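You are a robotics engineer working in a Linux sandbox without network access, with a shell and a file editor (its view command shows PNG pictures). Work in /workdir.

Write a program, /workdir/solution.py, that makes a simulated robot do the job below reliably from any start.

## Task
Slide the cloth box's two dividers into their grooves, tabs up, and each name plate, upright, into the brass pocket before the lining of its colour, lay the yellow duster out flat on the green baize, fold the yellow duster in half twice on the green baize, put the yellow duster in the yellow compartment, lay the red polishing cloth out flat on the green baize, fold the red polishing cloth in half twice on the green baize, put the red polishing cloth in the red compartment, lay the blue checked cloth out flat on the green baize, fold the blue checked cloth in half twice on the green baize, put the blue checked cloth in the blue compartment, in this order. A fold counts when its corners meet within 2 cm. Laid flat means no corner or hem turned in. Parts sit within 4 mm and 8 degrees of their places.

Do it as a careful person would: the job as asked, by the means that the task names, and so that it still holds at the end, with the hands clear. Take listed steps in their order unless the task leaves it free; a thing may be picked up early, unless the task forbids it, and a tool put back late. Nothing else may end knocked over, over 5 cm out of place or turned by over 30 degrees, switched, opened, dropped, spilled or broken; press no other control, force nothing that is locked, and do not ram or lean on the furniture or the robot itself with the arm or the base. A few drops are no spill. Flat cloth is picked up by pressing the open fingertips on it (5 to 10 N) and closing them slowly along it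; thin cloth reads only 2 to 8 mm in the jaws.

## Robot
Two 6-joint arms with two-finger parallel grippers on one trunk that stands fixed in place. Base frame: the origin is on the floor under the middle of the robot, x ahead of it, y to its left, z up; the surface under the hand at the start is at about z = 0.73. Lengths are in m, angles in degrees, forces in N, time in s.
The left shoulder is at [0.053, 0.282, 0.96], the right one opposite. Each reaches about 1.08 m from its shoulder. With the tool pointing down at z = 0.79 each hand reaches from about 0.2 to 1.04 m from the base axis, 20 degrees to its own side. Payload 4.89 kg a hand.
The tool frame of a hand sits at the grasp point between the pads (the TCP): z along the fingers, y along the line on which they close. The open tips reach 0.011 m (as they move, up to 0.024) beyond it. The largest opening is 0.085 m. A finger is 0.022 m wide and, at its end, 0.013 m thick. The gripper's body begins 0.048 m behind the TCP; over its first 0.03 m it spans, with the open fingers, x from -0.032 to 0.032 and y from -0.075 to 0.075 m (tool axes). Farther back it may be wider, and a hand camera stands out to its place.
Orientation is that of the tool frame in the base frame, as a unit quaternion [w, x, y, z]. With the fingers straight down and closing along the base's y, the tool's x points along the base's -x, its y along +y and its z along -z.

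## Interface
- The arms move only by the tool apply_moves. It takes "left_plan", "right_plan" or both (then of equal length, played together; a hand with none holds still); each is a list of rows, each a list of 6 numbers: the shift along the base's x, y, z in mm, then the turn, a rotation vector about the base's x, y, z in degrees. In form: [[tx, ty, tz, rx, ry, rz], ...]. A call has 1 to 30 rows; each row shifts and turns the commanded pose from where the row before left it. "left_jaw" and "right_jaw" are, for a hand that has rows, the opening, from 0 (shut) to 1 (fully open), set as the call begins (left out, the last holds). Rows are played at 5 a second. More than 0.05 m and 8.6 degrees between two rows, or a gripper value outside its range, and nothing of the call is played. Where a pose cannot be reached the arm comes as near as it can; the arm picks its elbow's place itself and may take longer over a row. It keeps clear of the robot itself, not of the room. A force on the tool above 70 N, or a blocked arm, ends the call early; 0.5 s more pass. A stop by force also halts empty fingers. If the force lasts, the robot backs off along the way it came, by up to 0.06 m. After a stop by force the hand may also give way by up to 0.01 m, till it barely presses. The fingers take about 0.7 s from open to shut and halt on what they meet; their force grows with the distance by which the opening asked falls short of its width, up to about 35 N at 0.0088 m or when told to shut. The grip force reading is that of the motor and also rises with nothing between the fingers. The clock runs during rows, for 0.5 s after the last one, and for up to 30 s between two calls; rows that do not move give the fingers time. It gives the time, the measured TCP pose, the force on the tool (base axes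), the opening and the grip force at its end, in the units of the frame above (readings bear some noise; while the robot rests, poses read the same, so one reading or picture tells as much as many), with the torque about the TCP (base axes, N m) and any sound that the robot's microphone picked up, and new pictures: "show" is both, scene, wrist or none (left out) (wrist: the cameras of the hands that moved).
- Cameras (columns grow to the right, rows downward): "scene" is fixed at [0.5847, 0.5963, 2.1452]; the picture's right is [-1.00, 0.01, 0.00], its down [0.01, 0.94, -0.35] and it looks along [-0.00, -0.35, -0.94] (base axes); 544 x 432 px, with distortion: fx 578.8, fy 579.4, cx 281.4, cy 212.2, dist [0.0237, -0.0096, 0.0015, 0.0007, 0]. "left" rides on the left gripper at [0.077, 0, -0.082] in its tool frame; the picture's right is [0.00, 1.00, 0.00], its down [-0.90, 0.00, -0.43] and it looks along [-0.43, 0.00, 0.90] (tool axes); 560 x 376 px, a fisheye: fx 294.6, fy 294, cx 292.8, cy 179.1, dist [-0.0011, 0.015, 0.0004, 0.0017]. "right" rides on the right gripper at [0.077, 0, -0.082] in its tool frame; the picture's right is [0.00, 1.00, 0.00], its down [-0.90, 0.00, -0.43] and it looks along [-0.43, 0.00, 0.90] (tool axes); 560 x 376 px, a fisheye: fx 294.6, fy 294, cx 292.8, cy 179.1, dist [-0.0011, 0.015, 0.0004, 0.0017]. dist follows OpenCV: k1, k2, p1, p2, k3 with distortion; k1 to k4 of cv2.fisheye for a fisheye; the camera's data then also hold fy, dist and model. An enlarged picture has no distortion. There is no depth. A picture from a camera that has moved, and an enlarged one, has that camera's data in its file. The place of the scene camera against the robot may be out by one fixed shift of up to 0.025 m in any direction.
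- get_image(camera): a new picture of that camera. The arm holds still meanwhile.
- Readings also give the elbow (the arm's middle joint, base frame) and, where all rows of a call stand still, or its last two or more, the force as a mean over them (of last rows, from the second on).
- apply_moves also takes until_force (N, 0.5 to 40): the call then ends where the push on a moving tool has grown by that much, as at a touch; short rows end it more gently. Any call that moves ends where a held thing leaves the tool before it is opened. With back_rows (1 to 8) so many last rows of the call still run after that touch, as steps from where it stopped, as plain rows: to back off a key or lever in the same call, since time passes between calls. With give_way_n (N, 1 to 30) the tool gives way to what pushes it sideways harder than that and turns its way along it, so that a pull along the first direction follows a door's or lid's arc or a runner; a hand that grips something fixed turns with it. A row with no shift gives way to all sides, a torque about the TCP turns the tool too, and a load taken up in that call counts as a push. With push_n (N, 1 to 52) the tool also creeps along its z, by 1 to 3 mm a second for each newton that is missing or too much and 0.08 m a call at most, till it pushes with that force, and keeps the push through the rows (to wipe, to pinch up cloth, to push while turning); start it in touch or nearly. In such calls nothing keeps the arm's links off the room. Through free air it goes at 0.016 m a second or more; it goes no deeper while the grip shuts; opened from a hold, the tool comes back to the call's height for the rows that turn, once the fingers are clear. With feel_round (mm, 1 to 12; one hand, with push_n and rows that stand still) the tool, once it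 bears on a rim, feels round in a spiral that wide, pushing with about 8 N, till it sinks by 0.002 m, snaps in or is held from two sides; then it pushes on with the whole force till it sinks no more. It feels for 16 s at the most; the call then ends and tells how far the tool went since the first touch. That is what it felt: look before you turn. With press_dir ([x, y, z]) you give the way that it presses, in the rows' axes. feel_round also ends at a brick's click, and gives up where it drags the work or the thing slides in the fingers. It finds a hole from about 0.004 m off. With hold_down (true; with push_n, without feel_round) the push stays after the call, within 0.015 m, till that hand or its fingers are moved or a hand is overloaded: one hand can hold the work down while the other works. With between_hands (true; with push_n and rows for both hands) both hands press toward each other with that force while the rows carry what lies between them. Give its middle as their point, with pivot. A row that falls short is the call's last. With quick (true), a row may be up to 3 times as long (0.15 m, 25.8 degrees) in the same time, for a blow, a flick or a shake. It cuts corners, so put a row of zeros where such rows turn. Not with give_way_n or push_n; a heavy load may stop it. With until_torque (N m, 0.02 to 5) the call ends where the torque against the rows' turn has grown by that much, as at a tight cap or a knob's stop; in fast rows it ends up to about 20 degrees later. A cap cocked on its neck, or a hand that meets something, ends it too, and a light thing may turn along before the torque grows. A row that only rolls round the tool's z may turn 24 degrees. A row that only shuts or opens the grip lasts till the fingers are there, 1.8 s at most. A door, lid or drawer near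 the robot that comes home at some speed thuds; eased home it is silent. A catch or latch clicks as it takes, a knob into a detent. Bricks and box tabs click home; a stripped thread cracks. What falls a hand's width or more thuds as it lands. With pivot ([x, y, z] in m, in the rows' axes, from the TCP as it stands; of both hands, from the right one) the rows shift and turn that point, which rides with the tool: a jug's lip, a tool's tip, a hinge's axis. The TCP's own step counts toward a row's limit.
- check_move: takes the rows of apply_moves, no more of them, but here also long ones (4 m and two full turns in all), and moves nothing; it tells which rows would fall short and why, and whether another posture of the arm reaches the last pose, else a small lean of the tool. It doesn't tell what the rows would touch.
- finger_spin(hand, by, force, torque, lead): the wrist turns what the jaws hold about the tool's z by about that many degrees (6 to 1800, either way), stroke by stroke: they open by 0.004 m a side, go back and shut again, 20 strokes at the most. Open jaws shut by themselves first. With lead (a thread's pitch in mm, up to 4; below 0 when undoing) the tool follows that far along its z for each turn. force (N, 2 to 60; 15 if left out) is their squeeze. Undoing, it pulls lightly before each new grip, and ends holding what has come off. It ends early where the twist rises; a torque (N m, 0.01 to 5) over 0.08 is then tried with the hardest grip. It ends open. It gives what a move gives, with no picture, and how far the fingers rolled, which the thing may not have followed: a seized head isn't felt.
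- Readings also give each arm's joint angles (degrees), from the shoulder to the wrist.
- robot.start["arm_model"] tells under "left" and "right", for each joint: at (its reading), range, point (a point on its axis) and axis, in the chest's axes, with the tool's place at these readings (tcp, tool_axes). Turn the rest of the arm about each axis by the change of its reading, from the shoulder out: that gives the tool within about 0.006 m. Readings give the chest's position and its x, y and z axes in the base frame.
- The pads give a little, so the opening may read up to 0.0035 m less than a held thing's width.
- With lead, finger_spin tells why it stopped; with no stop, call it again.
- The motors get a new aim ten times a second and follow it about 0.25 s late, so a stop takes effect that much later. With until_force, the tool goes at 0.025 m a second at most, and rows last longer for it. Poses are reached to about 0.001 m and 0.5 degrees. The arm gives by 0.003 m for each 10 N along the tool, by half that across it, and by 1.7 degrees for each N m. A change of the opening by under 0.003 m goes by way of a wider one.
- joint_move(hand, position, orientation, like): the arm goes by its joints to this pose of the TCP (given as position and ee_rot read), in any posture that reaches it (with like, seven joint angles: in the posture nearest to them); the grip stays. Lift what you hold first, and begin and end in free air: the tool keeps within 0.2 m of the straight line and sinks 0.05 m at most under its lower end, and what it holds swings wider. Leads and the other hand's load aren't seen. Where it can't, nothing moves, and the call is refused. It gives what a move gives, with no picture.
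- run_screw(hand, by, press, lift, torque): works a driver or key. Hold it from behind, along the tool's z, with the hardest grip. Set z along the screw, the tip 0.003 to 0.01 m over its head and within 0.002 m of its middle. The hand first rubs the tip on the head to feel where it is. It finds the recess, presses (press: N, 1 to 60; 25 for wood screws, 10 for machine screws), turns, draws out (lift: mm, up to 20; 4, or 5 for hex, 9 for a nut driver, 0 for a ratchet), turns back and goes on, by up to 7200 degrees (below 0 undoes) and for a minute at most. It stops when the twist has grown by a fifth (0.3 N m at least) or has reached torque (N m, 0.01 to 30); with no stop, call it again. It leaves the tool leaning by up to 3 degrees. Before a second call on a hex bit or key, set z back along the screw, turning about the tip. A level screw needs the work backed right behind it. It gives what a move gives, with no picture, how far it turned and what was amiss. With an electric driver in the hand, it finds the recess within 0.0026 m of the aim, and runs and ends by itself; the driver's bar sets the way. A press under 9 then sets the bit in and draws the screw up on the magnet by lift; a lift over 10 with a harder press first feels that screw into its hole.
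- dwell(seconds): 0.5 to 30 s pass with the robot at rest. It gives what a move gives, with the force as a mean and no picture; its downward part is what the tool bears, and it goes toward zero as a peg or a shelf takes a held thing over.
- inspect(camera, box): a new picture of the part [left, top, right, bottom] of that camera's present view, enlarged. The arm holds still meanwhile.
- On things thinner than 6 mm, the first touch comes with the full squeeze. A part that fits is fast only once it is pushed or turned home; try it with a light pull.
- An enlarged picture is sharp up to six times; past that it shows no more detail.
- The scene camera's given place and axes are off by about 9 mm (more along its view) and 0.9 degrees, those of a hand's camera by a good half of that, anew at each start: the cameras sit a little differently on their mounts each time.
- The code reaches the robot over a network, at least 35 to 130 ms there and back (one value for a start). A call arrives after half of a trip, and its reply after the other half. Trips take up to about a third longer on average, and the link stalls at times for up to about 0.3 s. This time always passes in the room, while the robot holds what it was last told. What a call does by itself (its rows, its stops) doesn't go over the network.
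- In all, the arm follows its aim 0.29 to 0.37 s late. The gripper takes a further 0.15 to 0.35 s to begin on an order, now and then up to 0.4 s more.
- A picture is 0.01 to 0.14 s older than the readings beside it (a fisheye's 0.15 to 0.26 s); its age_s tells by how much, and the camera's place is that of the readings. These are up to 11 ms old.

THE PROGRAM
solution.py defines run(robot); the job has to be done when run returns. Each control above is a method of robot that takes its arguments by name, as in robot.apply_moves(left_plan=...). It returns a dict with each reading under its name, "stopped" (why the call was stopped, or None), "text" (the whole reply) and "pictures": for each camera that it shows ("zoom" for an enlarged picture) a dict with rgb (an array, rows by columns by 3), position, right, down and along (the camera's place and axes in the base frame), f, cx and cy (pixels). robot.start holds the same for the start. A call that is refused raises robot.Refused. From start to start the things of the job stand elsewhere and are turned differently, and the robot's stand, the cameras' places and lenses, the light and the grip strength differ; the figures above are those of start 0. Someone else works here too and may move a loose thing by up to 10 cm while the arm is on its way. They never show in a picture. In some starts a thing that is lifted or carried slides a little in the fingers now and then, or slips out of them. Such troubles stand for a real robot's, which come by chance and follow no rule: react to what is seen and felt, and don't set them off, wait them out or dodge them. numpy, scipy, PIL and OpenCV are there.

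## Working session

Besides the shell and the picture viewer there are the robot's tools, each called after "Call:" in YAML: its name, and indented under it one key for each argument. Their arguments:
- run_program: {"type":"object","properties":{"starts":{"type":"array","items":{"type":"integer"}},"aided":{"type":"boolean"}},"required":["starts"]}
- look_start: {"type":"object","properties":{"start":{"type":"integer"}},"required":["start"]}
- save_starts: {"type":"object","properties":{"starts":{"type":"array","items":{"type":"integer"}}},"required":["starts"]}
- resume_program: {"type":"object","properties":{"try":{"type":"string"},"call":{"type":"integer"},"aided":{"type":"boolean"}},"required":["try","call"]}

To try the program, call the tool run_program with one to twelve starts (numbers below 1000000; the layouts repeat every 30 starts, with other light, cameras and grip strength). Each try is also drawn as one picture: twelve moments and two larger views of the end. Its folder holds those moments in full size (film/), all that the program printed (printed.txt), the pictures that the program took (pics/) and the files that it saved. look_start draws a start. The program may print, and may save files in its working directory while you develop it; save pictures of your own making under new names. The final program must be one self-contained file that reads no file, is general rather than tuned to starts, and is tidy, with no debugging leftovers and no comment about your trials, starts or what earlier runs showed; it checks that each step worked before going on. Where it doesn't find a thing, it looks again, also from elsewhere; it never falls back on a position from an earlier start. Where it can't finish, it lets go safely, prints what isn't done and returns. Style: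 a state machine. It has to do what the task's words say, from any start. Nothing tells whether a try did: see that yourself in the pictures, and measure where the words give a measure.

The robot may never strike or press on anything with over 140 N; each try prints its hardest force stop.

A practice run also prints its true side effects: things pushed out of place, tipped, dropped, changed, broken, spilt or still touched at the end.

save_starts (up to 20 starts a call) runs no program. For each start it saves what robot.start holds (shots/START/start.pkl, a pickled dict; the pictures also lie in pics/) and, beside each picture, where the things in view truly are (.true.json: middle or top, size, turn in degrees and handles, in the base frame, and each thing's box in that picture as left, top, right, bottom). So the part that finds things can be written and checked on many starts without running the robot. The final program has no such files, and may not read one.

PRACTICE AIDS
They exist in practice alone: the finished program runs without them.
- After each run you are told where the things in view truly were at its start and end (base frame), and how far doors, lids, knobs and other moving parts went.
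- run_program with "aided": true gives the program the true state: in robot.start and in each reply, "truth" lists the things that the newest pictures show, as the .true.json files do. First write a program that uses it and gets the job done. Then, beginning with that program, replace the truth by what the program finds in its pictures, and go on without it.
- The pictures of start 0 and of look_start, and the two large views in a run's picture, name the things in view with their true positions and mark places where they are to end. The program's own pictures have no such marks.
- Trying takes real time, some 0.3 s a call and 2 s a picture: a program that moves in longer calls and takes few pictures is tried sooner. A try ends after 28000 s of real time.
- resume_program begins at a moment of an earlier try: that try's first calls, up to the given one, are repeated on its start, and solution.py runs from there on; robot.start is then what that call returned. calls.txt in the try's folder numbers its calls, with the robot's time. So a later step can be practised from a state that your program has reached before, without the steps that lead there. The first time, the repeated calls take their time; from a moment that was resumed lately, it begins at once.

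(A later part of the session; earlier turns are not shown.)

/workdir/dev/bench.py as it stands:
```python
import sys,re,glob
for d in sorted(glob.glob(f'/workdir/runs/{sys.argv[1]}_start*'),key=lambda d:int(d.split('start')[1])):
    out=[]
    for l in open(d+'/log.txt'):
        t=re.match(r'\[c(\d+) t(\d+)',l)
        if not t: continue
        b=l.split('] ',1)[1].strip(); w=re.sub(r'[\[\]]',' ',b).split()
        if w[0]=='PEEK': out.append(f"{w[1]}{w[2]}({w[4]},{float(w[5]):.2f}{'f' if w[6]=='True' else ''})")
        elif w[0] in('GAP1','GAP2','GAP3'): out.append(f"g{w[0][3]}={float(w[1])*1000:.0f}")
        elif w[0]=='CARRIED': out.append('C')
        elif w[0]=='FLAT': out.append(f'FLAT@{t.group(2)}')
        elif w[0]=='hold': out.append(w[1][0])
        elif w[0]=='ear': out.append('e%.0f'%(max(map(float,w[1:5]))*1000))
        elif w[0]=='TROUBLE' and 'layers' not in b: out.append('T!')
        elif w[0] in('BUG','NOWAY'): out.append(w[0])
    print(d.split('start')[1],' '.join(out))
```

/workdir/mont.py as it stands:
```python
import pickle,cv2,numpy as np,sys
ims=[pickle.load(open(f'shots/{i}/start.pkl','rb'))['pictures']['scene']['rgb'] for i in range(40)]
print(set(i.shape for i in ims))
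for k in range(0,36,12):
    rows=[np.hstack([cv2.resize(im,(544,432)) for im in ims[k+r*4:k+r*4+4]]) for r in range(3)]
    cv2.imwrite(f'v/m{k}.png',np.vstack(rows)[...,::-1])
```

```bash
cd /workdir; ls runs | tail -3; wc -l solution.py; cat exp/e28.py
```

```text
034_start78
034_start80
034_start82
3102 solution.py
SEED=100
KINDS={'B':(0.046,0),'D':(0.06,0),'C':(0.046,0.015),'O':(0.032,0.025)}
class LayJob(DevJob):
    def stow(self):
        f,body,table,c=self.folder,self.body,self.table,self.thing; way=toward(0); into=f.way; hand='left'
        sg=np.sign(across(into)[0]); spot=table.at(-0.035,0.315); n=0; c.tried=[]
        while body.readings['t']<self.cap and n<6:
            kind=self.kinds[self.k%len(self.kinds)]; self.k+=1; n+=1
            depth,off=KINDS[kind]; bite=Bite(depth,depth+0.012,3,0.0072 if depth<0.04 else 0.0095); side=sg*across(-way); s=(depth-0.046)/0.014
            laying=np.array(LAYING+LEAVING[:2])+s*np.array([(0,0),(0,-0.01),(0.001,-0.012),(-0.005,-0.012),(-0.011,-0.004),(-0.013,0),(-0.014,0),(-0.005,0),(0,0)])
            hinge=f.whole.edge_middles(into,f.whole.frame().mean(axis=0))[0]+off*sg*across(into); opts=[]
            for q in (90,-90):
                t=Single(body,table,hand,into,q); l=Single(body,table,hand,way,-q,-0.006)
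                up=[t.tips(hinge+into*(depth+far),h) for far,h in LIFTING]; down=[l.tips(spot[:2]+way*far+side*off,h,16,LOOSE) for far,h in laying]
                opts.append((t.awkwardness(t.over_edge(hinge,bite)+up+down),t,up,down,q))
            cost,t,up,down,q=min(opts,key=lambda o:o[0])
            if cost==np.inf:
                dbg('NOWAY',kind); continue
            dbg('TRY',kind,n)
            table.make_way(hand,*down); t.scoop(hinge,bite); grip=body.opening(hand)
            body.travel({hand:up},step=0.03); body.travel({hand:down[:1]},step=0.035,rest=2)
            body.travel({hand:down[1:3]},step=0.02)
            body.travel({hand:down[3:7]},step=0.01,until_force=10); body.stay([hand],1,jaw=LOOSE); body.travel({hand:down[7:]},step=0.02)
            body.hurry({hand:[body.viewpoint(hand,spot,0.27,-q,10)]},jaws={hand:WIDEST},rest=2)
            v=body.zoom(body.look(hand),rectangle(0.1,0.1,table.level,spot[:2]))
            f.whole=c.outline([v],Plan(spot[:2]-0.12,spot[:2]+0.12,table.level+0.004,0.001)); c.middle=f.whole.middle
            f.open_corner=side-way; _S['corners']=[]
            try: gap=f.corner_gap(top_layer([v],c.colour,f.whole))
            except (Astray,ValueError): gap=np.inf
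            plan=Plan(f.whole.middle-0.095,f.whole.middle+0.095,table.level+0.004,0.0008)
            im=np.ascontiguousarray(np.uint8(np.clip(v.colours(plan.points)*1.15,0,255)))
            for p in _S['corners']: cv2.circle(im,tuple(int(x) for x in plan.pixel(p)),3,(255,0,255),1)
            im=im[::-1,::-1,::-1]
            cv2.imwrite(f'dbg/lay_{kind}_{n}_{self.k:03d}_{grip*1000:.1f}_{min(gap,0.099)*1000:.0f}.jpg',im if side[1]<0 else im[:,::-1])
            dbg('CARRIED',kind,n,round(grip,4),round(gap,4),np.array(f.whole.size()),round(f.whole.area,4))
            if gap>0.02: break
            into=min((unit(b-a) for a,b in sides(f.whole.frame())),key=lambda w:w@way)
        return State.FETCH
    def fallback_from(self,state,trouble):
        return State.FETCH if state is State.STOW else DevJob.fallback_from(self,state,trouble)
def run(robot):
    S=start_number()
    j=LayJob(robot); j.kinds=['BDCO','CBOD','DOBC','OCDB'][S%4]; j.k=S//4; j.rigid=False; j.rotate=False; j.cap=950
    j.run()
```

Call:
run_program:
  starts: [0,2,12,17,21,27,61,66,73,78,80,82]
  aided: true

```text
start 0: the program ran to its end; ended at 962 s after 641 calls; force stops 0; side effects: none; picture: runs/035_start0/film.png
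truly, at the start (base frame, m): cloth box middle [0.885, -0.061, 0.755], turned -91.0 degrees; divider middle [0.816, -0.378, 0.768], turned -88.0 degrees; divider middle [0.818, -0.422, 0.768], turned -88.0 degrees; red name plate middle [0.58, -0.386, 0.766], turned -109.0 degrees; yellow name plate middle [0.625, -0.402, 0.766], turned -109.0 degrees; blue name plate middle [0.535, -0.37, 0.766], turned -109.0 degrees; yellow duster middle [0.57, 0.346, 0.747]; green baize top [0.618, 0.04, 0.73], turned -90.0 degrees; yellow compartment top [0.892, -0.061, 0.736], turned -91.0 degrees; red polishing cloth middle [0.835, 0.399, 0.746]; red compartment top [0.897, 0.115, 0.736], turned -91.0 degrees; blue checked cloth middle [0.592, -0.246, 0.744]; blue compartment top [0.888, -0.237, 0.736], turned -91.0 degrees; plate block middle [0.58, -0.386, 0.74], turned -109.0 degrees; slotted block middle [0.817, -0.4, 0.74], turned -88.0 degrees
truly, at the end (base frame, m): cloth box middle [0.885, -0.061, 0.755], turned -91.0 degrees; divider middle [0.816, -0.378, 0.768], turned -88.0 degrees; divider middle [0.818, -0.422, 0.768], turned -88.0 degrees; red name plate middle [0.58, -0.386, 0.766], turned -109.0 degrees; yellow name plate middle [0.625, -0.402, 0.766], turned -109.0 degrees; blue name plate middle [0.535, -0.37, 0.766], turned -109.0 degrees; yellow duster middle [0.687, 0.118, 0.736]; green baize top [0.618, 0.04, 0.73], turned -90.0 degrees; yellow compartment top [0.892, -0.061, 0.736], turned -91.0 degrees; red polishing cloth middle [0.835, 0.399, 0.746]; red compartment top [0.897, 0.115, 0.736], turned -91.0 degrees; blue checked cloth middle [0.592, -0.246, 0.744]; blue compartment top [0.888, -0.237, 0.736], turned -91.0 degrees; plate block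 middle [0.58, -0.386, 0.74], turned -109.0 degrees; slotted block middle [0.817, -0.4, 0.74], turned -88.0 degrees

start 2: the program ran to its end; ended at 951 s after 675 calls; force stops 0; side effects: none; picture: runs/035_start2/film.png
truly, at the start (base frame, m): cloth box middle [0.83, -0.139, 0.755], turned -88.0 degrees; divider middle [0.765, -0.483, 0.768], turned -87.0 degrees; divider middle [0.767, -0.527, 0.768], turned -87.0 degrees; red name plate middle [0.522, -0.473, 0.766], turned -104.0 degrees; yellow name plate middle [0.568, -0.485, 0.766], turned -104.0 degrees; blue name plate middle [0.475, -0.462, 0.766], turned -104.0 degrees; yellow duster middle [0.49, 0.344, 0.746]; green baize top [0.568, -0.06, 0.73], turned -90.0 degrees; yellow compartment top [0.837, -0.139, 0.736], turned -88.0 degrees; red polishing cloth middle [0.8, 0.322, 0.746]; red compartment top [0.83, 0.037, 0.736], turned -88.0 degrees; blue checked cloth middle [0.563, -0.331, 0.746]; blue compartment top [0.845, -0.315, 0.736], turned -88.0 degrees; plate block middle [0.522, -0.473, 0.74], turned -104.0 degrees; slotted block middle [0.766, -0.505, 0.74], turned -87.0 degrees
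truly, at the end (base frame, m): cloth box middle [0.831, -0.139, 0.755], turned -88.0 degrees; divider middle [0.765, -0.483, 0.768], turned -87.0 degrees; divider middle [0.767, -0.527, 0.768], turned -87.0 degrees; red name plate middle [0.522, -0.473, 0.766], turned -104.0 degrees; yellow name plate middle [0.568, -0.485, 0.766], turned -104.0 degrees; blue name plate middle [0.475, -0.462, 0.766], turned -104.0 degrees; yellow duster middle [0.531, 0.258, 0.739]; green baize top [0.568, -0.06, 0.73], turned -90.0 degrees; yellow compartment top [0.837, -0.139, 0.736], turned -88.0 degrees; red polishing cloth middle [0.8, 0.322, 0.746]; red compartment top [0.83, 0.037, 0.736], turned -88.0 degrees; blue checked cloth middle [0.563, -0.331, 0.746]; blue compartment top [0.845, -0.315, 0.736], turned -88.0 degrees; plate block middle [0.522, -0.473, 0.74], turned -104.0 degrees; slotted block middle [0.766, -0.505, 0.74], turned -87.0 degrees
STOW: the cloth's edge was not caught

start 12: the program ran to its end; ended at 989 s after 677 calls; force stops 0; side effects: none; picture: runs/035_start12/film.png
truly, at the start (base frame, m): cloth box middle [0.775, -0.135, 0.755], turned -91.0 degrees; divider middle [0.733, -0.467, 0.768], turned -100.0 degrees; divider middle [0.725, -0.511, 0.768], turned -100.0 degrees; red name plate middle [0.494, -0.454, 0.766], turned -122.0 degrees; yellow name plate middle [0.534, -0.479, 0.766], turned -122.0 degrees; blue name plate middle [0.453, -0.428, 0.766], turned -122.0 degrees; yellow duster middle [0.494, 0.265, 0.745]; green baize top [0.518, -0.06, 0.73], turned -90.0 degrees; yellow compartment top [0.782, -0.135, 0.736], turned -91.0 degrees; red polishing cloth middle [0.787, 0.284, 0.745]; red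 compartment top [0.785, 0.041, 0.736], turned -91.0 degrees; blue checked cloth middle [0.522, -0.349, 0.745]; blue compartment top [0.778, -0.311, 0.736], turned -91.0 degrees; plate block middle [0.494, -0.454, 0.74], turned -122.0 degrees; slotted block middle [0.729, -0.489, 0.74], turned -100.0 degrees
truly, at the end (base frame, m): cloth box middle [0.775, -0.135, 0.755], turned -91.0 degrees; divider middle [0.733, -0.467, 0.768], turned -100.0 degrees; divider middle [0.725, -0.511, 0.768], turned -100.0 degrees; red name plate middle [0.494, -0.454, 0.766], turned -122.0 degrees; yellow name plate middle [0.534, -0.479, 0.766], turned -122.0 degrees; blue name plate middle [0.453, -0.428, 0.766], turned -122.0 degrees; yellow duster middle [0.483, 0.256, 0.738]; green baize top [0.518, -0.06, 0.73], turned -90.0 degrees; yellow compartment top [0.782, -0.135, 0.736], turned -91.0 degrees; red polishing cloth middle [0.787, 0.284, 0.745]; red compartment top [0.785, 0.041, 0.736], turned -91.0 degrees; blue checked cloth middle [0.522, -0.349, 0.745]; blue compartment top [0.778, -0.311, 0.736], turned -91.0 degrees; plate block middle [0.494, -0.454, 0.74], turned -122.0 degrees; slotted block middle [0.729, -0.489, 0.74], turned -100.0 degrees
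SPREAD: the cloth was not caught by both hands

start 17: the program ran to its end; ended at 979 s after 645 calls; force stops 0; side effects: none; picture: runs/035_start17/film.png
truly, at the start (base frame, m): cloth box middle [0.893, -0.195, 0.755], turned -90.0 degrees; divider middle [0.764, -0.514, 0.768], turned -90.0 degrees; divider middle [0.764, -0.558, 0.768], turned -90.0 degrees; red name plate middle [0.567, -0.511, 0.766], turned -97.0 degrees; yellow name plate middle [0.615, -0.516, 0.766], turned -97.0 degrees; blue name plate middle [0.52, -0.505, 0.766], turned -97.0 degrees; yellow duster middle [0.563, 0.276, 0.746]; green baize top [0.618, -0.11, 0.73], turned -90.0 degrees; yellow compartment top [0.899, -0.195, 0.736], turned -90.0 degrees; red polishing cloth middle [0.852, 0.211, 0.747]; red compartment top [0.899, -0.019, 0.736], turned -90.0 degrees; blue checked cloth middle [0.612, -0.402, 0.745]; blue compartment top [0.899, -0.371, 0.736], turned -90.0 degrees; plate block middle [0.567, -0.511, 0.74], turned -97.0 degrees; slotted block middle [0.764, -0.536, 0.74], turned -90.0 degrees
truly, at the end (base frame, m): cloth box middle [0.893, -0.195, 0.755], turned -90.0 degrees; divider middle [0.764, -0.514, 0.768], turned -90.0 degrees; divider middle [0.764, -0.558, 0.768], turned -90.0 degrees; red name plate middle [0.567, -0.511, 0.766], turned -97.0 degrees; yellow name plate middle [0.615, -0.516, 0.766], turned -97.0 degrees; blue name plate middle [0.52, -0.505, 0.766], turned -97.0 degrees; yellow duster middle [0.616, -0.112, 0.733]; green baize top [0.618, -0.11, 0.73], turned -90.0 degrees; yellow compartment top [0.899, -0.195, 0.736], turned -90.0 degrees; red polishing cloth middle [0.852, 0.211, 0.747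]; red compartment top [0.899, -0.019, 0.736], turned -90.0 degrees; blue checked cloth middle [0.612, -0.402, 0.745]; blue compartment top [0.899, -0.371, 0.736], turned -90.0 degrees; slotted block middle [0.764, -0.536, 0.74], turned -90.0 degrees; plate block middle [0.567, -0.511, 0.74], turned -97.0 degrees
SPREAD: the cloth was not caught by both hands

start 21: the program ran to its end; ended at 974 s after 664 calls; force stops 0; side effects: none; picture: runs/035_start21/film.png
truly, at the start (base frame, m): cloth box middle [0.882, -0.029, 0.755], turned -92.0 degrees; divider middle [0.812, -0.336, 0.768], turned -91.0 degrees; divider middle [0.812, -0.38, 0.768], turned -91.0 degrees; red name plate middle [0.567, -0.383, 0.766], turned -63.0 degrees; yellow name plate middle [0.609, -0.361, 0.766], turned -63.0 degrees; blue name plate middle [0.524, -0.405, 0.766], turned -63.0 degrees; yellow duster middle [0.589, 0.404, 0.744]; green baize top [0.618, 0.04, 0.73], turned -90.0 degrees; yellow compartment top [0.888, -0.029, 0.736], turned -92.0 degrees; red polishing cloth middle [0.862, 0.422, 0.745]; red compartment top [0.893, 0.147, 0.736], turned -92.0 degrees; blue checked cloth middle [0.59, -0.245, 0.749]; blue compartment top [0.884, -0.205, 0.736], turned -92.0 degrees; plate block middle [0.567, -0.383, 0.74], turned -63.0 degrees
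truly, at the end (base frame, m): cloth box middle [0.882, -0.029, 0.755], turned -92.0 degrees; divider middle [0.812, -0.336, 0.768], turned -91.0 degrees; divider middle [0.812, -0.38, 0.768], turned -91.0 degrees; red name plate middle [0.567, -0.383, 0.766], turned -63.0 degrees; yellow name plate middle [0.609, -0.361, 0.766], turned -63.0 degrees; blue name plate middle [0.524, -0.405, 0.766], turned -63.0 degrees; yellow duster middle [0.686, 0.127, 0.735]; green baize top [0.618, 0.04, 0.73], turned -90.0 degrees; yellow compartment top [0.888, -0.029, 0.736], turned -92.0 degrees; red polishing cloth middle [0.862, 0.422, 0.745]; red compartment top [0.893, 0.147, 0.736], turned -92.0 degrees; blue checked cloth middle [0.59, -0.245, 0.749]; blue compartment top [0.884, -0.205, 0.736], turned -92.0 degrees; plate block middle [0.567, -0.383, 0.74], turned -63.0 degrees
SPREAD: the cloth was not caught by both hands

start 27: the program ran to its end; ended at 1008 s after 651 calls; force stops 0; side effects: none; picture: runs/035_start27/film.png
truly, at the start (base frame, m): cloth box middle [0.883, -0.072, 0.755], turned -88.0 degrees; divider middle [0.838, -0.425, 0.768], turned -83.0 degrees; divider middle [0.843, -0.469, 0.768], turned -83.0 degrees; red name plate middle [0.636, -0.42, 0.766], turned -55.0 degrees; yellow name plate middle [0.675, -0.393, 0.766], turned -55.0 degrees; blue name plate middle [0.597, -0.448, 0.766], turned -55.0 degrees; yellow duster middle [0.552, 0.397, 0.745]; green baize top [0.618, -0.01, 0.73], turned -90.0 degrees; yellow compartment top [0.89, -0.072, 0.736], turned -88.0 degrees; red polishing cloth middle [0.836, 0.317, 0.747]; red compartment top [0.882, 0.104, 0.736], turned -88.0 degrees; blue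 checked cloth middle [0.634, -0.297, 0.748]; blue compartment top [0.897, -0.248, 0.736], turned -88.0 degrees; plate block middle [0.636, -0.42, 0.74], turned -55.0 degrees; slotted block middle [0.84, -0.447, 0.74], turned -83.0 degrees
truly, at the end (base frame, m): cloth box middle [0.883, -0.072, 0.755], turned -88.0 degrees; divider middle [0.838, -0.425, 0.768], turned -83.0 degrees; divider middle [0.843, -0.469, 0.768], turned -83.0 degrees; red name plate middle [0.636, -0.42, 0.766], turned -55.0 degrees; yellow name plate middle [0.675, -0.393, 0.766], turned -55.0 degrees; blue name plate middle [0.597, -0.448, 0.766], turned -55.0 degrees; yellow duster middle [0.701, -0.094, 0.736]; green baize top [0.618, -0.01, 0.73], turned -90.0 degrees; yellow compartment top [0.89, -0.072, 0.736], turned -88.0 degrees; red polishing cloth middle [0.836, 0.317, 0.747]; red compartment top [0.882, 0.104, 0.736], turned -88.0 degrees; blue checked cloth middle [0.634, -0.297, 0.748]; blue compartment top [0.897, -0.248, 0.736], turned -88.0 degrees; plate block middle [0.636, -0.42, 0.74], turned -55.0 degrees; slotted block middle [0.84, -0.447, 0.74], turned -83.0 degrees

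start 61: the program ran to its end; ended at 967 s after 669 calls; force stops 0; side effects: none; picture: runs/035_start61/film.png
truly, at the start (base frame, m): cloth box middle [0.886, -0.194, 0.755], turned -89.0 degrees; divider middle [0.829, -0.519, 0.768], turned -82.0 degrees; divider middle [0.836, -0.562, 0.768], turned -82.0 degrees; red name plate middle [0.58, -0.53, 0.766], turned -99.0 degrees; yellow name plate middle [0.628, -0.538, 0.766], turned -99.0 degrees; blue name plate middle [0.533, -0.523, 0.766], turned -99.0 degrees; yellow duster middle [0.6, 0.272, 0.746]; green baize top [0.618, -0.11, 0.73], turned -90.0 degrees; yellow compartment top [0.893, -0.193, 0.736], turned -89.0 degrees; red polishing cloth middle [0.848, 0.239, 0.747]; red compartment top [0.89, -0.017, 0.736], turned -89.0 degrees; blue checked cloth middle [0.639, -0.41, 0.754]; blue compartment top [0.896, -0.369, 0.736], turned -89.0 degrees; plate block middle [0.58, -0.53, 0.74], turned -99.0 degrees; slotted block middle [0.832, -0.541, 0.74], turned -82.0 degrees
truly, at the end (base frame, m): cloth box middle [0.886, -0.194, 0.755], turned -89.0 degrees; divider middle [0.829, -0.519, 0.768], turned -82.0 degrees; divider middle [0.836, -0.562, 0.768], turned -82.0 degrees; red name plate middle [0.58, -0.53, 0.766], turned -99.0 degrees; yellow name plate middle [0.628, -0.538, 0.766], turned -99.0 degrees; blue name plate middle [0.533, -0.523, 0.766], turned -99.0 degrees; yellow duster middle [0.668, -0.147, 0.734]; green baize top [0.618, -0.11, 0.73], turned -90.0 degrees; yellow compartment top [0.893, -0.193, 0.736], turned -89.0 degrees; red polishing cloth middle [0.848, 0.239, 0.747]; red compartment top [0.89, -0.017, 0.736], turned -89.0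 degrees; blue checked cloth middle [0.639, -0.41, 0.754]; blue compartment top [0.896, -0.369, 0.736], turned -89.0 degrees; slotted block middle [0.832, -0.541, 0.74], turned -82.0 degrees; plate block middle [0.58, -0.53, 0.74], turned -99.0 degrees

start 66: the program ran to its end; ended at 976 s after 658 calls; force stops 0; side effects: none; picture: runs/035_start66/film.png
truly, at the start (base frame, m): cloth box middle [0.785, -0.163, 0.755], turned -91.0 degrees; divider middle [0.698, -0.486, 0.768], turned -84.0 degrees; divider middle [0.703, -0.529, 0.768], turned -84.0 degrees; red name plate middle [0.508, -0.443, 0.766], turned -92.0 degrees; yellow name plate middle [0.556, -0.445, 0.766], turned -92.0 degrees; blue name plate middle [0.462, -0.441, 0.766], turned -92.0 degrees; yellow duster middle [0.527, 0.243, 0.747]; green baize top [0.518, -0.06, 0.73], turned -90.0 degrees; yellow compartment top [0.792, -0.163, 0.736], turned -91.0 degrees; red polishing cloth middle [0.765, 0.269, 0.747]; red compartment top [0.794, 0.013, 0.736], turned -91.0 degrees; blue checked cloth middle [0.52, -0.345, 0.753]; blue compartment top [0.791, -0.339, 0.736], turned -91.0 degrees; slotted block middle [0.7, -0.507, 0.74], turned -84.0 degrees; plate block middle [0.508, -0.443, 0.74], turned -92.0 degrees
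truly, at the end (base frame, m): cloth box middle [0.785, -0.163, 0.755], turned -91.0 degrees; divider middle [0.698, -0.486, 0.768], turned -84.0 degrees; divider middle [0.703, -0.529, 0.768], turned -84.0 degrees; red name plate middle [0.508, -0.443, 0.766], turned -92.0 degrees; yellow name plate middle [0.556, -0.445, 0.766], turned -92.0 degrees; blue name plate middle [0.462, -0.441, 0.766], turned -92.0 degrees; yellow duster middle [0.488, 0.257, 0.738]; green baize top [0.518, -0.06, 0.73], turned -90.0 degrees; yellow compartment top [0.792, -0.163, 0.736], turned -91.0 degrees; red polishing cloth middle [0.765, 0.269, 0.747]; red compartment top [0.794, 0.013, 0.736], turned -91.0 degrees; blue checked cloth middle [0.52, -0.345, 0.753]; blue compartment top [0.791, -0.339, 0.736], turned -91.0 degrees; plate block middle [0.508, -0.443, 0.74], turned -92.0 degrees; slotted block middle [0.7, -0.507, 0.74], turned -84.0 degrees
FETCH: the left hand did not get where it was sent
STOW: the cloth's edge was not caught

start 73: the program ran to its end; ended at 970 s after 645 calls; force stops 0; side effects: none; picture: runs/035_start73/film.png
truly, at the start (base frame, m): cloth box middle [0.881, -0.099, 0.755], turned -89.0 degrees; divider middle [0.835, -0.447, 0.768], turned -91.0 degrees; divider middle [0.834, -0.491, 0.768], turned -91.0 degrees; red name plate middle [0.599, -0.395, 0.766], turned -104.0 degrees; yellow name plate middle [0.646, -0.406, 0.766], turned -104.0 degrees; blue name plate middle [0.553, -0.384, 0.766], turned -104.0 degrees; yellow duster middle [0.574, 0.331, 0.747]; green baize top [0.618, -0.01, 0.73], turned -90.0 degrees; yellow compartment top [0.888, -0.098, 0.736], turned -89.0 degrees; red polishing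 cloth middle [0.835, 0.371, 0.745]; red compartment top [0.883, 0.078, 0.736], turned -89.0 degrees; blue checked cloth middle [0.641, -0.282, 0.746]; blue compartment top [0.892, -0.274, 0.736], turned -89.0 degrees; plate block middle [0.599, -0.395, 0.74], turned -104.0 degrees; slotted block middle [0.834, -0.469, 0.74], turned -91.0 degrees
truly, at the end (base frame, m): cloth box middle [0.883, -0.098, 0.755], turned -88.0 degrees; divider middle [0.835, -0.447, 0.768], turned -91.0 degrees; divider middle [0.834, -0.491, 0.768], turned -91.0 degrees; red name plate middle [0.599, -0.395, 0.766], turned -104.0 degrees; yellow name plate middle [0.646, -0.406, 0.766], turned -104.0 degrees; blue name plate middle [0.553, -0.384, 0.766], turned -104.0 degrees; yellow duster middle [0.621, -0.013, 0.733]; green baize top [0.618, -0.01, 0.73], turned -90.0 degrees; yellow compartment top [0.89, -0.098, 0.736], turned -88.0 degrees; red polishing cloth middle [0.835, 0.371, 0.745]; red compartment top [0.885, 0.078, 0.736], turned -88.0 degrees; blue checked cloth middle [0.641, -0.282, 0.746]; blue compartment top [0.895, -0.274, 0.736], turned -88.0 degrees; plate block middle [0.599, -0.395, 0.74], turned -104.0 degrees; slotted block middle [0.834, -0.469, 0.74], turned -91.0 degrees

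start 78: the program ran to its end; ended at 970 s after 647 calls; force stops 0; side effects: none; picture: runs/035_start78/film.png
truly, at the start (base frame, m): cloth box middle [0.886, -0.092, 0.755], turned -91.0 degrees; divider middle [0.796, -0.434, 0.768], turned -82.0 degrees; divider middle [0.802, -0.477, 0.768], turned -82.0 degrees; red name plate middle [0.582, -0.428, 0.766], turned -78.0 degrees; yellow name plate middle [0.629, -0.418, 0.766], turned -78.0 degrees; blue name plate middle [0.535, -0.438, 0.766], turned -78.0 degrees; yellow duster middle [0.599, 0.364, 0.745]; green baize top [0.617, -0.01, 0.73], turned -90.0 degrees; yellow compartment top [0.892, -0.092, 0.736], turned -91.0 degrees; red polishing cloth middle [0.838, 0.369, 0.746]; red compartment top [0.896, 0.084, 0.736], turned -91.0 degrees; blue checked cloth middle [0.65, -0.326, 0.745]; blue compartment top [0.889, -0.268, 0.736], turned -91.0 degrees; plate block middle [0.582, -0.428, 0.74], turned -78.0 degrees; slotted block middle [0.799, -0.456, 0.74], turned -82.0 degrees
truly, at the end (base frame, m): cloth box middle [0.889, -0.091, 0.755], turned -92.0 degrees; divider middle [0.796, -0.434, 0.768], turned -82.0 degrees; divider middle [0.802, -0.477, 0.768], turned -82.0 degrees; red name plate middle [0.582, -0.428, 0.766], turned -78.0 degrees; yellow name plate middle [0.629, -0.418, 0.766], turned -78.0 degrees; blue name plate middle [0.535, -0.438, 0.766], turned -78.0 degrees; yellow duster middle [0.594, 0.302, 0.736]; green baize top [0.617, -0.01, 0.73], turned -90.0 degrees; yellow compartment top [0.896, -0.091, 0.736], turned -92.0 degrees; red polishing cloth middle [0.838, 0.369, 0.746]; red compartment top [0.901, 0.085, 0.736], turned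 -92.0 degrees; blue checked cloth middle [0.65, -0.326, 0.745]; blue compartment top [0.89, -0.267, 0.736], turned -92.0 degrees; plate block middle [0.582, -0.428, 0.74], turned -78.0 degrees; slotted block middle [0.799, -0.456, 0.74], turned -82.0 degrees

start 80: the program ran to its end; ended at 958 s after 623 calls; force stops 0; side effects: none; picture: runs/035_start80/film.png
truly, at the start (base frame, m): cloth box middle [0.884, -0.1, 0.755], turned -92.0 degrees; divider middle [0.802, -0.428, 0.768], turned -92.0 degrees; divider middle [0.801, -0.472, 0.768], turned -92.0 degrees; red name plate middle [0.601, -0.444, 0.766], turned -94.0 degrees; yellow name plate middle [0.649, -0.447, 0.766], turned -94.0 degrees; blue name plate middle [0.554, -0.441, 0.766], turned -94.0 degrees; yellow duster middle [0.556, 0.335, 0.745]; green baize top [0.618, -0.01, 0.73], turned -90.0 degrees; yellow compartment top [0.891, -0.1, 0.736], turned -92.0 degrees; red polishing cloth middle [0.863, 0.335, 0.749]; red compartment top [0.895, 0.076, 0.736], turned -92.0 degrees; blue checked cloth middle [0.616, -0.322, 0.747]; blue compartment top [0.886, -0.276, 0.736], turned -92.0 degrees; plate block middle [0.601, -0.444, 0.74], turned -94.0 degrees; slotted block middle [0.802, -0.45, 0.74], turned -92.0 degrees
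truly, at the end (base frame, m): cloth box middle [0.884, -0.1, 0.755], turned -92.0 degrees; divider middle [0.802, -0.428, 0.768], turned -92.0 degrees; divider middle [0.801, -0.472, 0.768], turned -92.0 degrees; red name plate middle [0.601, -0.444, 0.766], turned -94.0 degrees; yellow name plate middle [0.649, -0.447, 0.766], turned -94.0 degrees; blue name plate middle [0.554, -0.441, 0.766], turned -94.0 degrees; yellow duster middle [0.687, -0.001, 0.734]; green baize top [0.618, -0.01, 0.73], turned -90.0 degrees; yellow compartment top [0.891, -0.1, 0.736], turned -92.0 degrees; red polishing cloth middle [0.863, 0.335, 0.749]; red compartment top [0.895, 0.076, 0.736], turned -92.0 degrees; blue checked cloth middle [0.616, -0.322, 0.747]; blue compartment top [0.886, -0.276, 0.736], turned -92.0 degrees; plate block middle [0.601, -0.444, 0.74], turned -94.0 degrees; slotted block middle [0.802, -0.45, 0.74], turned -92.0 degrees
FETCH: the heap was not caught

start 82: the program ran to its end; ended at 978 s after 666 calls; force stops 0; side effects: none; picture: runs/035_start82/film.png
truly, at the start (base frame, m): cloth box middle [0.782, -0.131, 0.755], turned -92.0 degrees; divider middle [0.663, -0.459, 0.768], turned -93.0 degrees; divider middle [0.661, -0.503, 0.768], turned -93.0 degrees; red name plate middle [0.454, -0.485, 0.766], turned -75.0 degrees; yellow name plate middle [0.5, -0.472, 0.766], turned -75.0 degrees; blue name plate middle [0.407, -0.497, 0.766], turned -75.0 degrees; yellow duster middle [0.504, 0.33, 0.743]; green baize top [0.518, -0.06, 0.73], turned -90.0 degrees; yellow compartment top [0.788, -0.131, 0.736], turned -92.0 degrees; red polishing cloth middle [0.753, 0.325, 0.746]; red compartment top [0.796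, 0.045, 0.736], turned -92.0 degrees; blue checked cloth middle [0.496, -0.359, 0.744]; blue compartment top [0.781, -0.307, 0.736], turned -92.0 degrees; slotted block middle [0.662, -0.481, 0.74], turned -93.0 degrees; plate block middle [0.454, -0.485, 0.74], turned -75.0 degrees
truly, at the end (base frame, m): cloth box middle [0.782, -0.131, 0.755], turned -92.0 degrees; divider middle [0.663, -0.459, 0.768], turned -93.0 degrees; divider middle [0.661, -0.503, 0.768], turned -93.0 degrees; yellow name plate middle [0.5, -0.472, 0.766], turned -75.0 degrees; yellow duster middle [0.517, -0.061, 0.733]; green baize top [0.518, -0.06, 0.73], turned -90.0 degrees; yellow compartment top [0.788, -0.131, 0.736], turned -92.0 degrees; red polishing cloth middle [0.753, 0.325, 0.746]; red compartment top [0.796, 0.045, 0.736], turned -92.0 degrees; blue checked cloth middle [0.496, -0.359, 0.744]; blue compartment top [0.781, -0.307, 0.736], turned -92.0 degrees; slotted block middle [0.662, -0.481, 0.74], turned -93.0 degrees; plate block middle [0.454, -0.485, 0.74], turned -75.0 degrees
FETCH: the heap was not caught
SPREAD: the cloth was not caught by both hands
FOLD_TWICE: the cloth's edge was not caught
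```

```bash
cd /workdir; grep -h CARRIED runs/035_*/log.txt | sed 's/.*CARRIED//' | sort | cut -c1-80; grep -h "TRY" runs/035_*/log.txt | wc -l; python3 dev/bench.py 035 | cut -c1-300
```

```text
 B 1 0.0033 0.0038 [0.1444 0.148 ] 0.0194
 B 1 0.0041 0.0282 [0.1437 0.1446] 0.0185
 B 1 0.0052 0.0361 [0.1428 0.151 ] 0.0198
 B 1 0.0058 0.0255 [0.1409 0.1448] 0.0182
 B 1 0.0064 0.0113 [0.14   0.1415] 0.0188
 B 2 0.0041 0.068 [0.1412 0.1535] 0.0193
 B 2 0.0051 0.0219 [0.1472 0.1491] 0.0197
 B 2 0.0075 0.0042 [0.1376 0.1463] 0.0179
 B 2 0.0094 0.0455 [0.1394 0.1603] 0.0193
 B 4 0.0063 0.0051 [0.141 0.142] 0.0183
 B 4 0.0076 0.0122 [0.1402 0.1441] 0.0184
 B 5 0.0051 0.0163 [0.14   0.1495] 0.0188
 C 1 0.0056 0.0314 [0.1476 0.1504] 0.0202
 C 1 0.0064 0.01 [0.1391 0.1435] 0.0184
 C 1 0.0067 0.0417 [0.1422 0.1469] 0.018
 C 1 0.0074 0.0039 [0.1424 0.1451] 0.019
 C 1 0.0076 0.0041 [0.1423 0.1445] 0.0187
 C 1 0.0076 0.0099 [0.146  0.1474] 0.0188
 C 1 0.0087 0.0037 [0.141 0.143] 0.019
 C 2 0.0067 0.023 [0.1444 0.1469] 0.0189
 C 3 0.0062 0.0114 [0.1399 0.1415] 0.0189
 C 3 0.0083 0.015 [0.1377 0.1458] 0.0183
 C 4 0.0069 0.0078 [0.141 0.142] 0.0178
 C 5 0.0042 0.0069 [0.143 0.145] 0.0192
 D 1 0.0077 0.0163 [0.1414 0.1471] 0.0176
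 D 1 0.0081 0.0285 [0.136  0.1465] 0.0178
 D 1 0.0089 inf [0.1318 0.1746] 0.0176
 D 1 0.0091 0.0196 [0.1401 0.1427] 0.0185
 D 1 0.0092 0.005 [0.139 0.143] 0.0181
 D 2 0.0049 0.0269 [0.1434 0.1479] 0.0188
 D 2 0.0076 0.0078 [0.1376 0.1459] 0.0182
 D 2 0.0076 0.0143 [0.138 0.141] 0.0183
 D 2 0.0084 0.0028 [0.1426 0.1431] 0.0185
 D 2 0.0091 0.0128 [0.1391 0.1431] 0.0185
 D 5 0.0078 inf [0.1163 0.1564] 0.0154
 D 6 0.0061 0.0161 [0.1369 0.1512] 0.019
 D 6 0.008 0.011 [0.141 0.15 ] 0.0193
 O 1 0.003 0.0286 [0.1459 0.1489] 0.02
 O 1 0.0038 0.0188 [0.1423 0.1498] 0.0193
 O 1 0.0043 0.0062 [0.1444 0.1477] 0.0174
 O 1 0.0057 0.0163 [0.1382 0.1468] 0.0183
 O 1 0.0065 0.0364 [0.143  0.1506] 0.0195
 O 2 0.0042 0.1016 [0.149  0.1558] 0.02
 O 2 0.0043 0.0282 [0.142 0.144] 0.0191
 O 3 0.0036 0.0219 [0.142 0.149] 0.0188
 O 3 0.0041 0.0085 [0.1376 0.1478] 0.0179
 O 3 0.0059 0.0049 [0.1433 0.145 ] 0.0189
 O 4 0.0037 0.0163 [0.1424 0.1427] 0.0188
 O 5 0.0069 0.02 [0.1388 0.1445] 0.0185
51
0 s s l l h h FLAT@214 g1=8 g2=13 g2=8 g3=4 C g3=27 C l s h h h e8 FLAT@578 g1=16 g1=14 g2=14 g2=16 g3=42 C l h h h FLAT@888 g1=16 g1=13
2 h h h e10 FLAT@165 g1=6 g2=25 g2=17 g2=13 T! s l s h FLAT@473 g1=10 g1=7 g2=67 l s s l h h e8 e7 FLAT@782 g1=14 g1=7 g2=12 g2=8 g3=19 C g3=22 C
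12 s T! l h h FLAT@155 g1=7 g2=10 g2=6 g3=29 C s h FLAT@342 g1=8 g2=9 g2=8 g3=11 C g3=14 C g3=11 C g3=16 C g3=16 C g3=16 C h h h e9 e10 h e7 FLAT@828 g1=18 g1=8 g2=14 g2=8 g3=10 C g3=102 C
17 l h h h h FLAT@211 g1=44 g1=18 l h h s s h e9 FLAT@453 g1=119 l h h T! h l h h e7 e10 FLAT@727 g1=5 g2=4 g3=10 C g3=68 C h l h
21 h h T! h s l FLAT@188 g1=10 g1=11 g2=18 g2=11 g3=26 C l h s e9 FLAT@452 g1=6 g2=9 g3=16 C g3=8 C g3=15 C g3=12 C g3=20 C s h l h e14 e11 FLAT@875 g1=13 g1=10 g2=17 g2=15 g2=13
27 l h h FLAT@143 g1=8 g2=13 g2=11 g3=5 C g3=4 C g3=8 C g3=8 C g3=68 C l h e9 FLAT@600 g1=9 g1=6 h h FLAT@714 g1=80 h l h h e8 FLAT@898 g1=15 g1=9
61 l s l h h FLAT@179 g1=8 g2=79 h h h FLAT@369 g1=5 g2=10 g2=11 g3=51 C l h h e19 e12 f h h FLAT@738 g1=6 g2=25 g2=8 g3=31 C s h
66 T! s l h FLAT@151 g1=7 g2=15 g2=9 T! h h FLAT@388 g1=8 g2=18 g2=8 g3=6 C g3=46 C s s h h FLAT@681 g1=7 g2=13 g2=8 g3=4 C g3=3 C g3=5 C g3=5 C g3=7 C g3=11 C
73 s s l l h FLAT@174 g1=7 g2=14 g2=21 g2=8 g3=36 C l s l h h e7 h h FLAT@555 g1=8 g2=11 g2=13 g3=28 C s l s h s h s l s h
78 s s h FLAT@132 g1=8 g2=6 g3=4 C g3=13 C g3=22 C s h e7 FLAT@441 g1=15 g1=9 g2=12 g2=10 g3=28 C l s h e8 e7 h e15 e16 f e9 FLAT@859 g1=4 g2=11 g2=9 g3=4 C
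80 l h l s FLAT@163 g1=10 g1=9 g2=8 g3=36 C l s l h e9 e7 FLAT@465 g1=9 g2=12 g2=14 g3=16 C g3=23 C T! s s l h e13 h e12 e8 FLAT@929
82 T! s l s l T! s s l h h h e12 f h h e12 e11 FLAT@493 g1=7 T! g1=9 g1=4 g2=10 g2=9 g3=20 C g3=28 C s s l h h h h
```

```bash
cd /workdir; cat dev/mont.py; python3 dev/mont.py 7 220 220 $(ls runs/035_*/dbg/lay_C_* runs/035_*/dbg/lay_D_* | awk -F/ '{print $NF" "$0}' | sort | cut -d' ' -f2); cp v/a.png v/b.png; python3 dev/mont.py 7 220 220 $(ls runs/035_*/dbg/lay_B_* runs/035_*/dbg/lay_O_* | awk -F/ '{print $NF" "$0}' | sort | cut -d' ' -f2)
```

```text
import sys,cv2,numpy as np,re
"""mont.py cols w h files : each picture fitted into a w x h tile, with start and call"""
cols,w,h=map(int,sys.argv[1:4]); T=[]
key=lambda f:(int(re.search(r'start(\d+)',f).group(1)),f)
for f in sorted(sys.argv[4:],key=key):
    im=cv2.imread(f); s=min(w/im.shape[1],h/im.shape[0]); im=cv2.resize(im,None,fx=s,fy=s,interpolation=cv2.INTER_AREA); t=np.zeros((h,w,3),np.uint8); im=im[:h,:w]; t[:im.shape[0],:im.shape[1]]=im
    n=f"{key(f)[0]}:{f.split('/')[-1].split('_')[0].lstrip('0')}"
    cv2.putText(t,n,(2,12),0,0.42,(0,0,0),3); cv2.putText(t,n,(2,12),0,0.42,(255,255,255),1); T.append(t)
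while len(T)%cols: T.append(0*T[0])
cv2.imwrite('/workdir/v/a.png',np.vstack([np.hstack(T[i:i+cols]) for i in range(0,len(T),cols)]))
```

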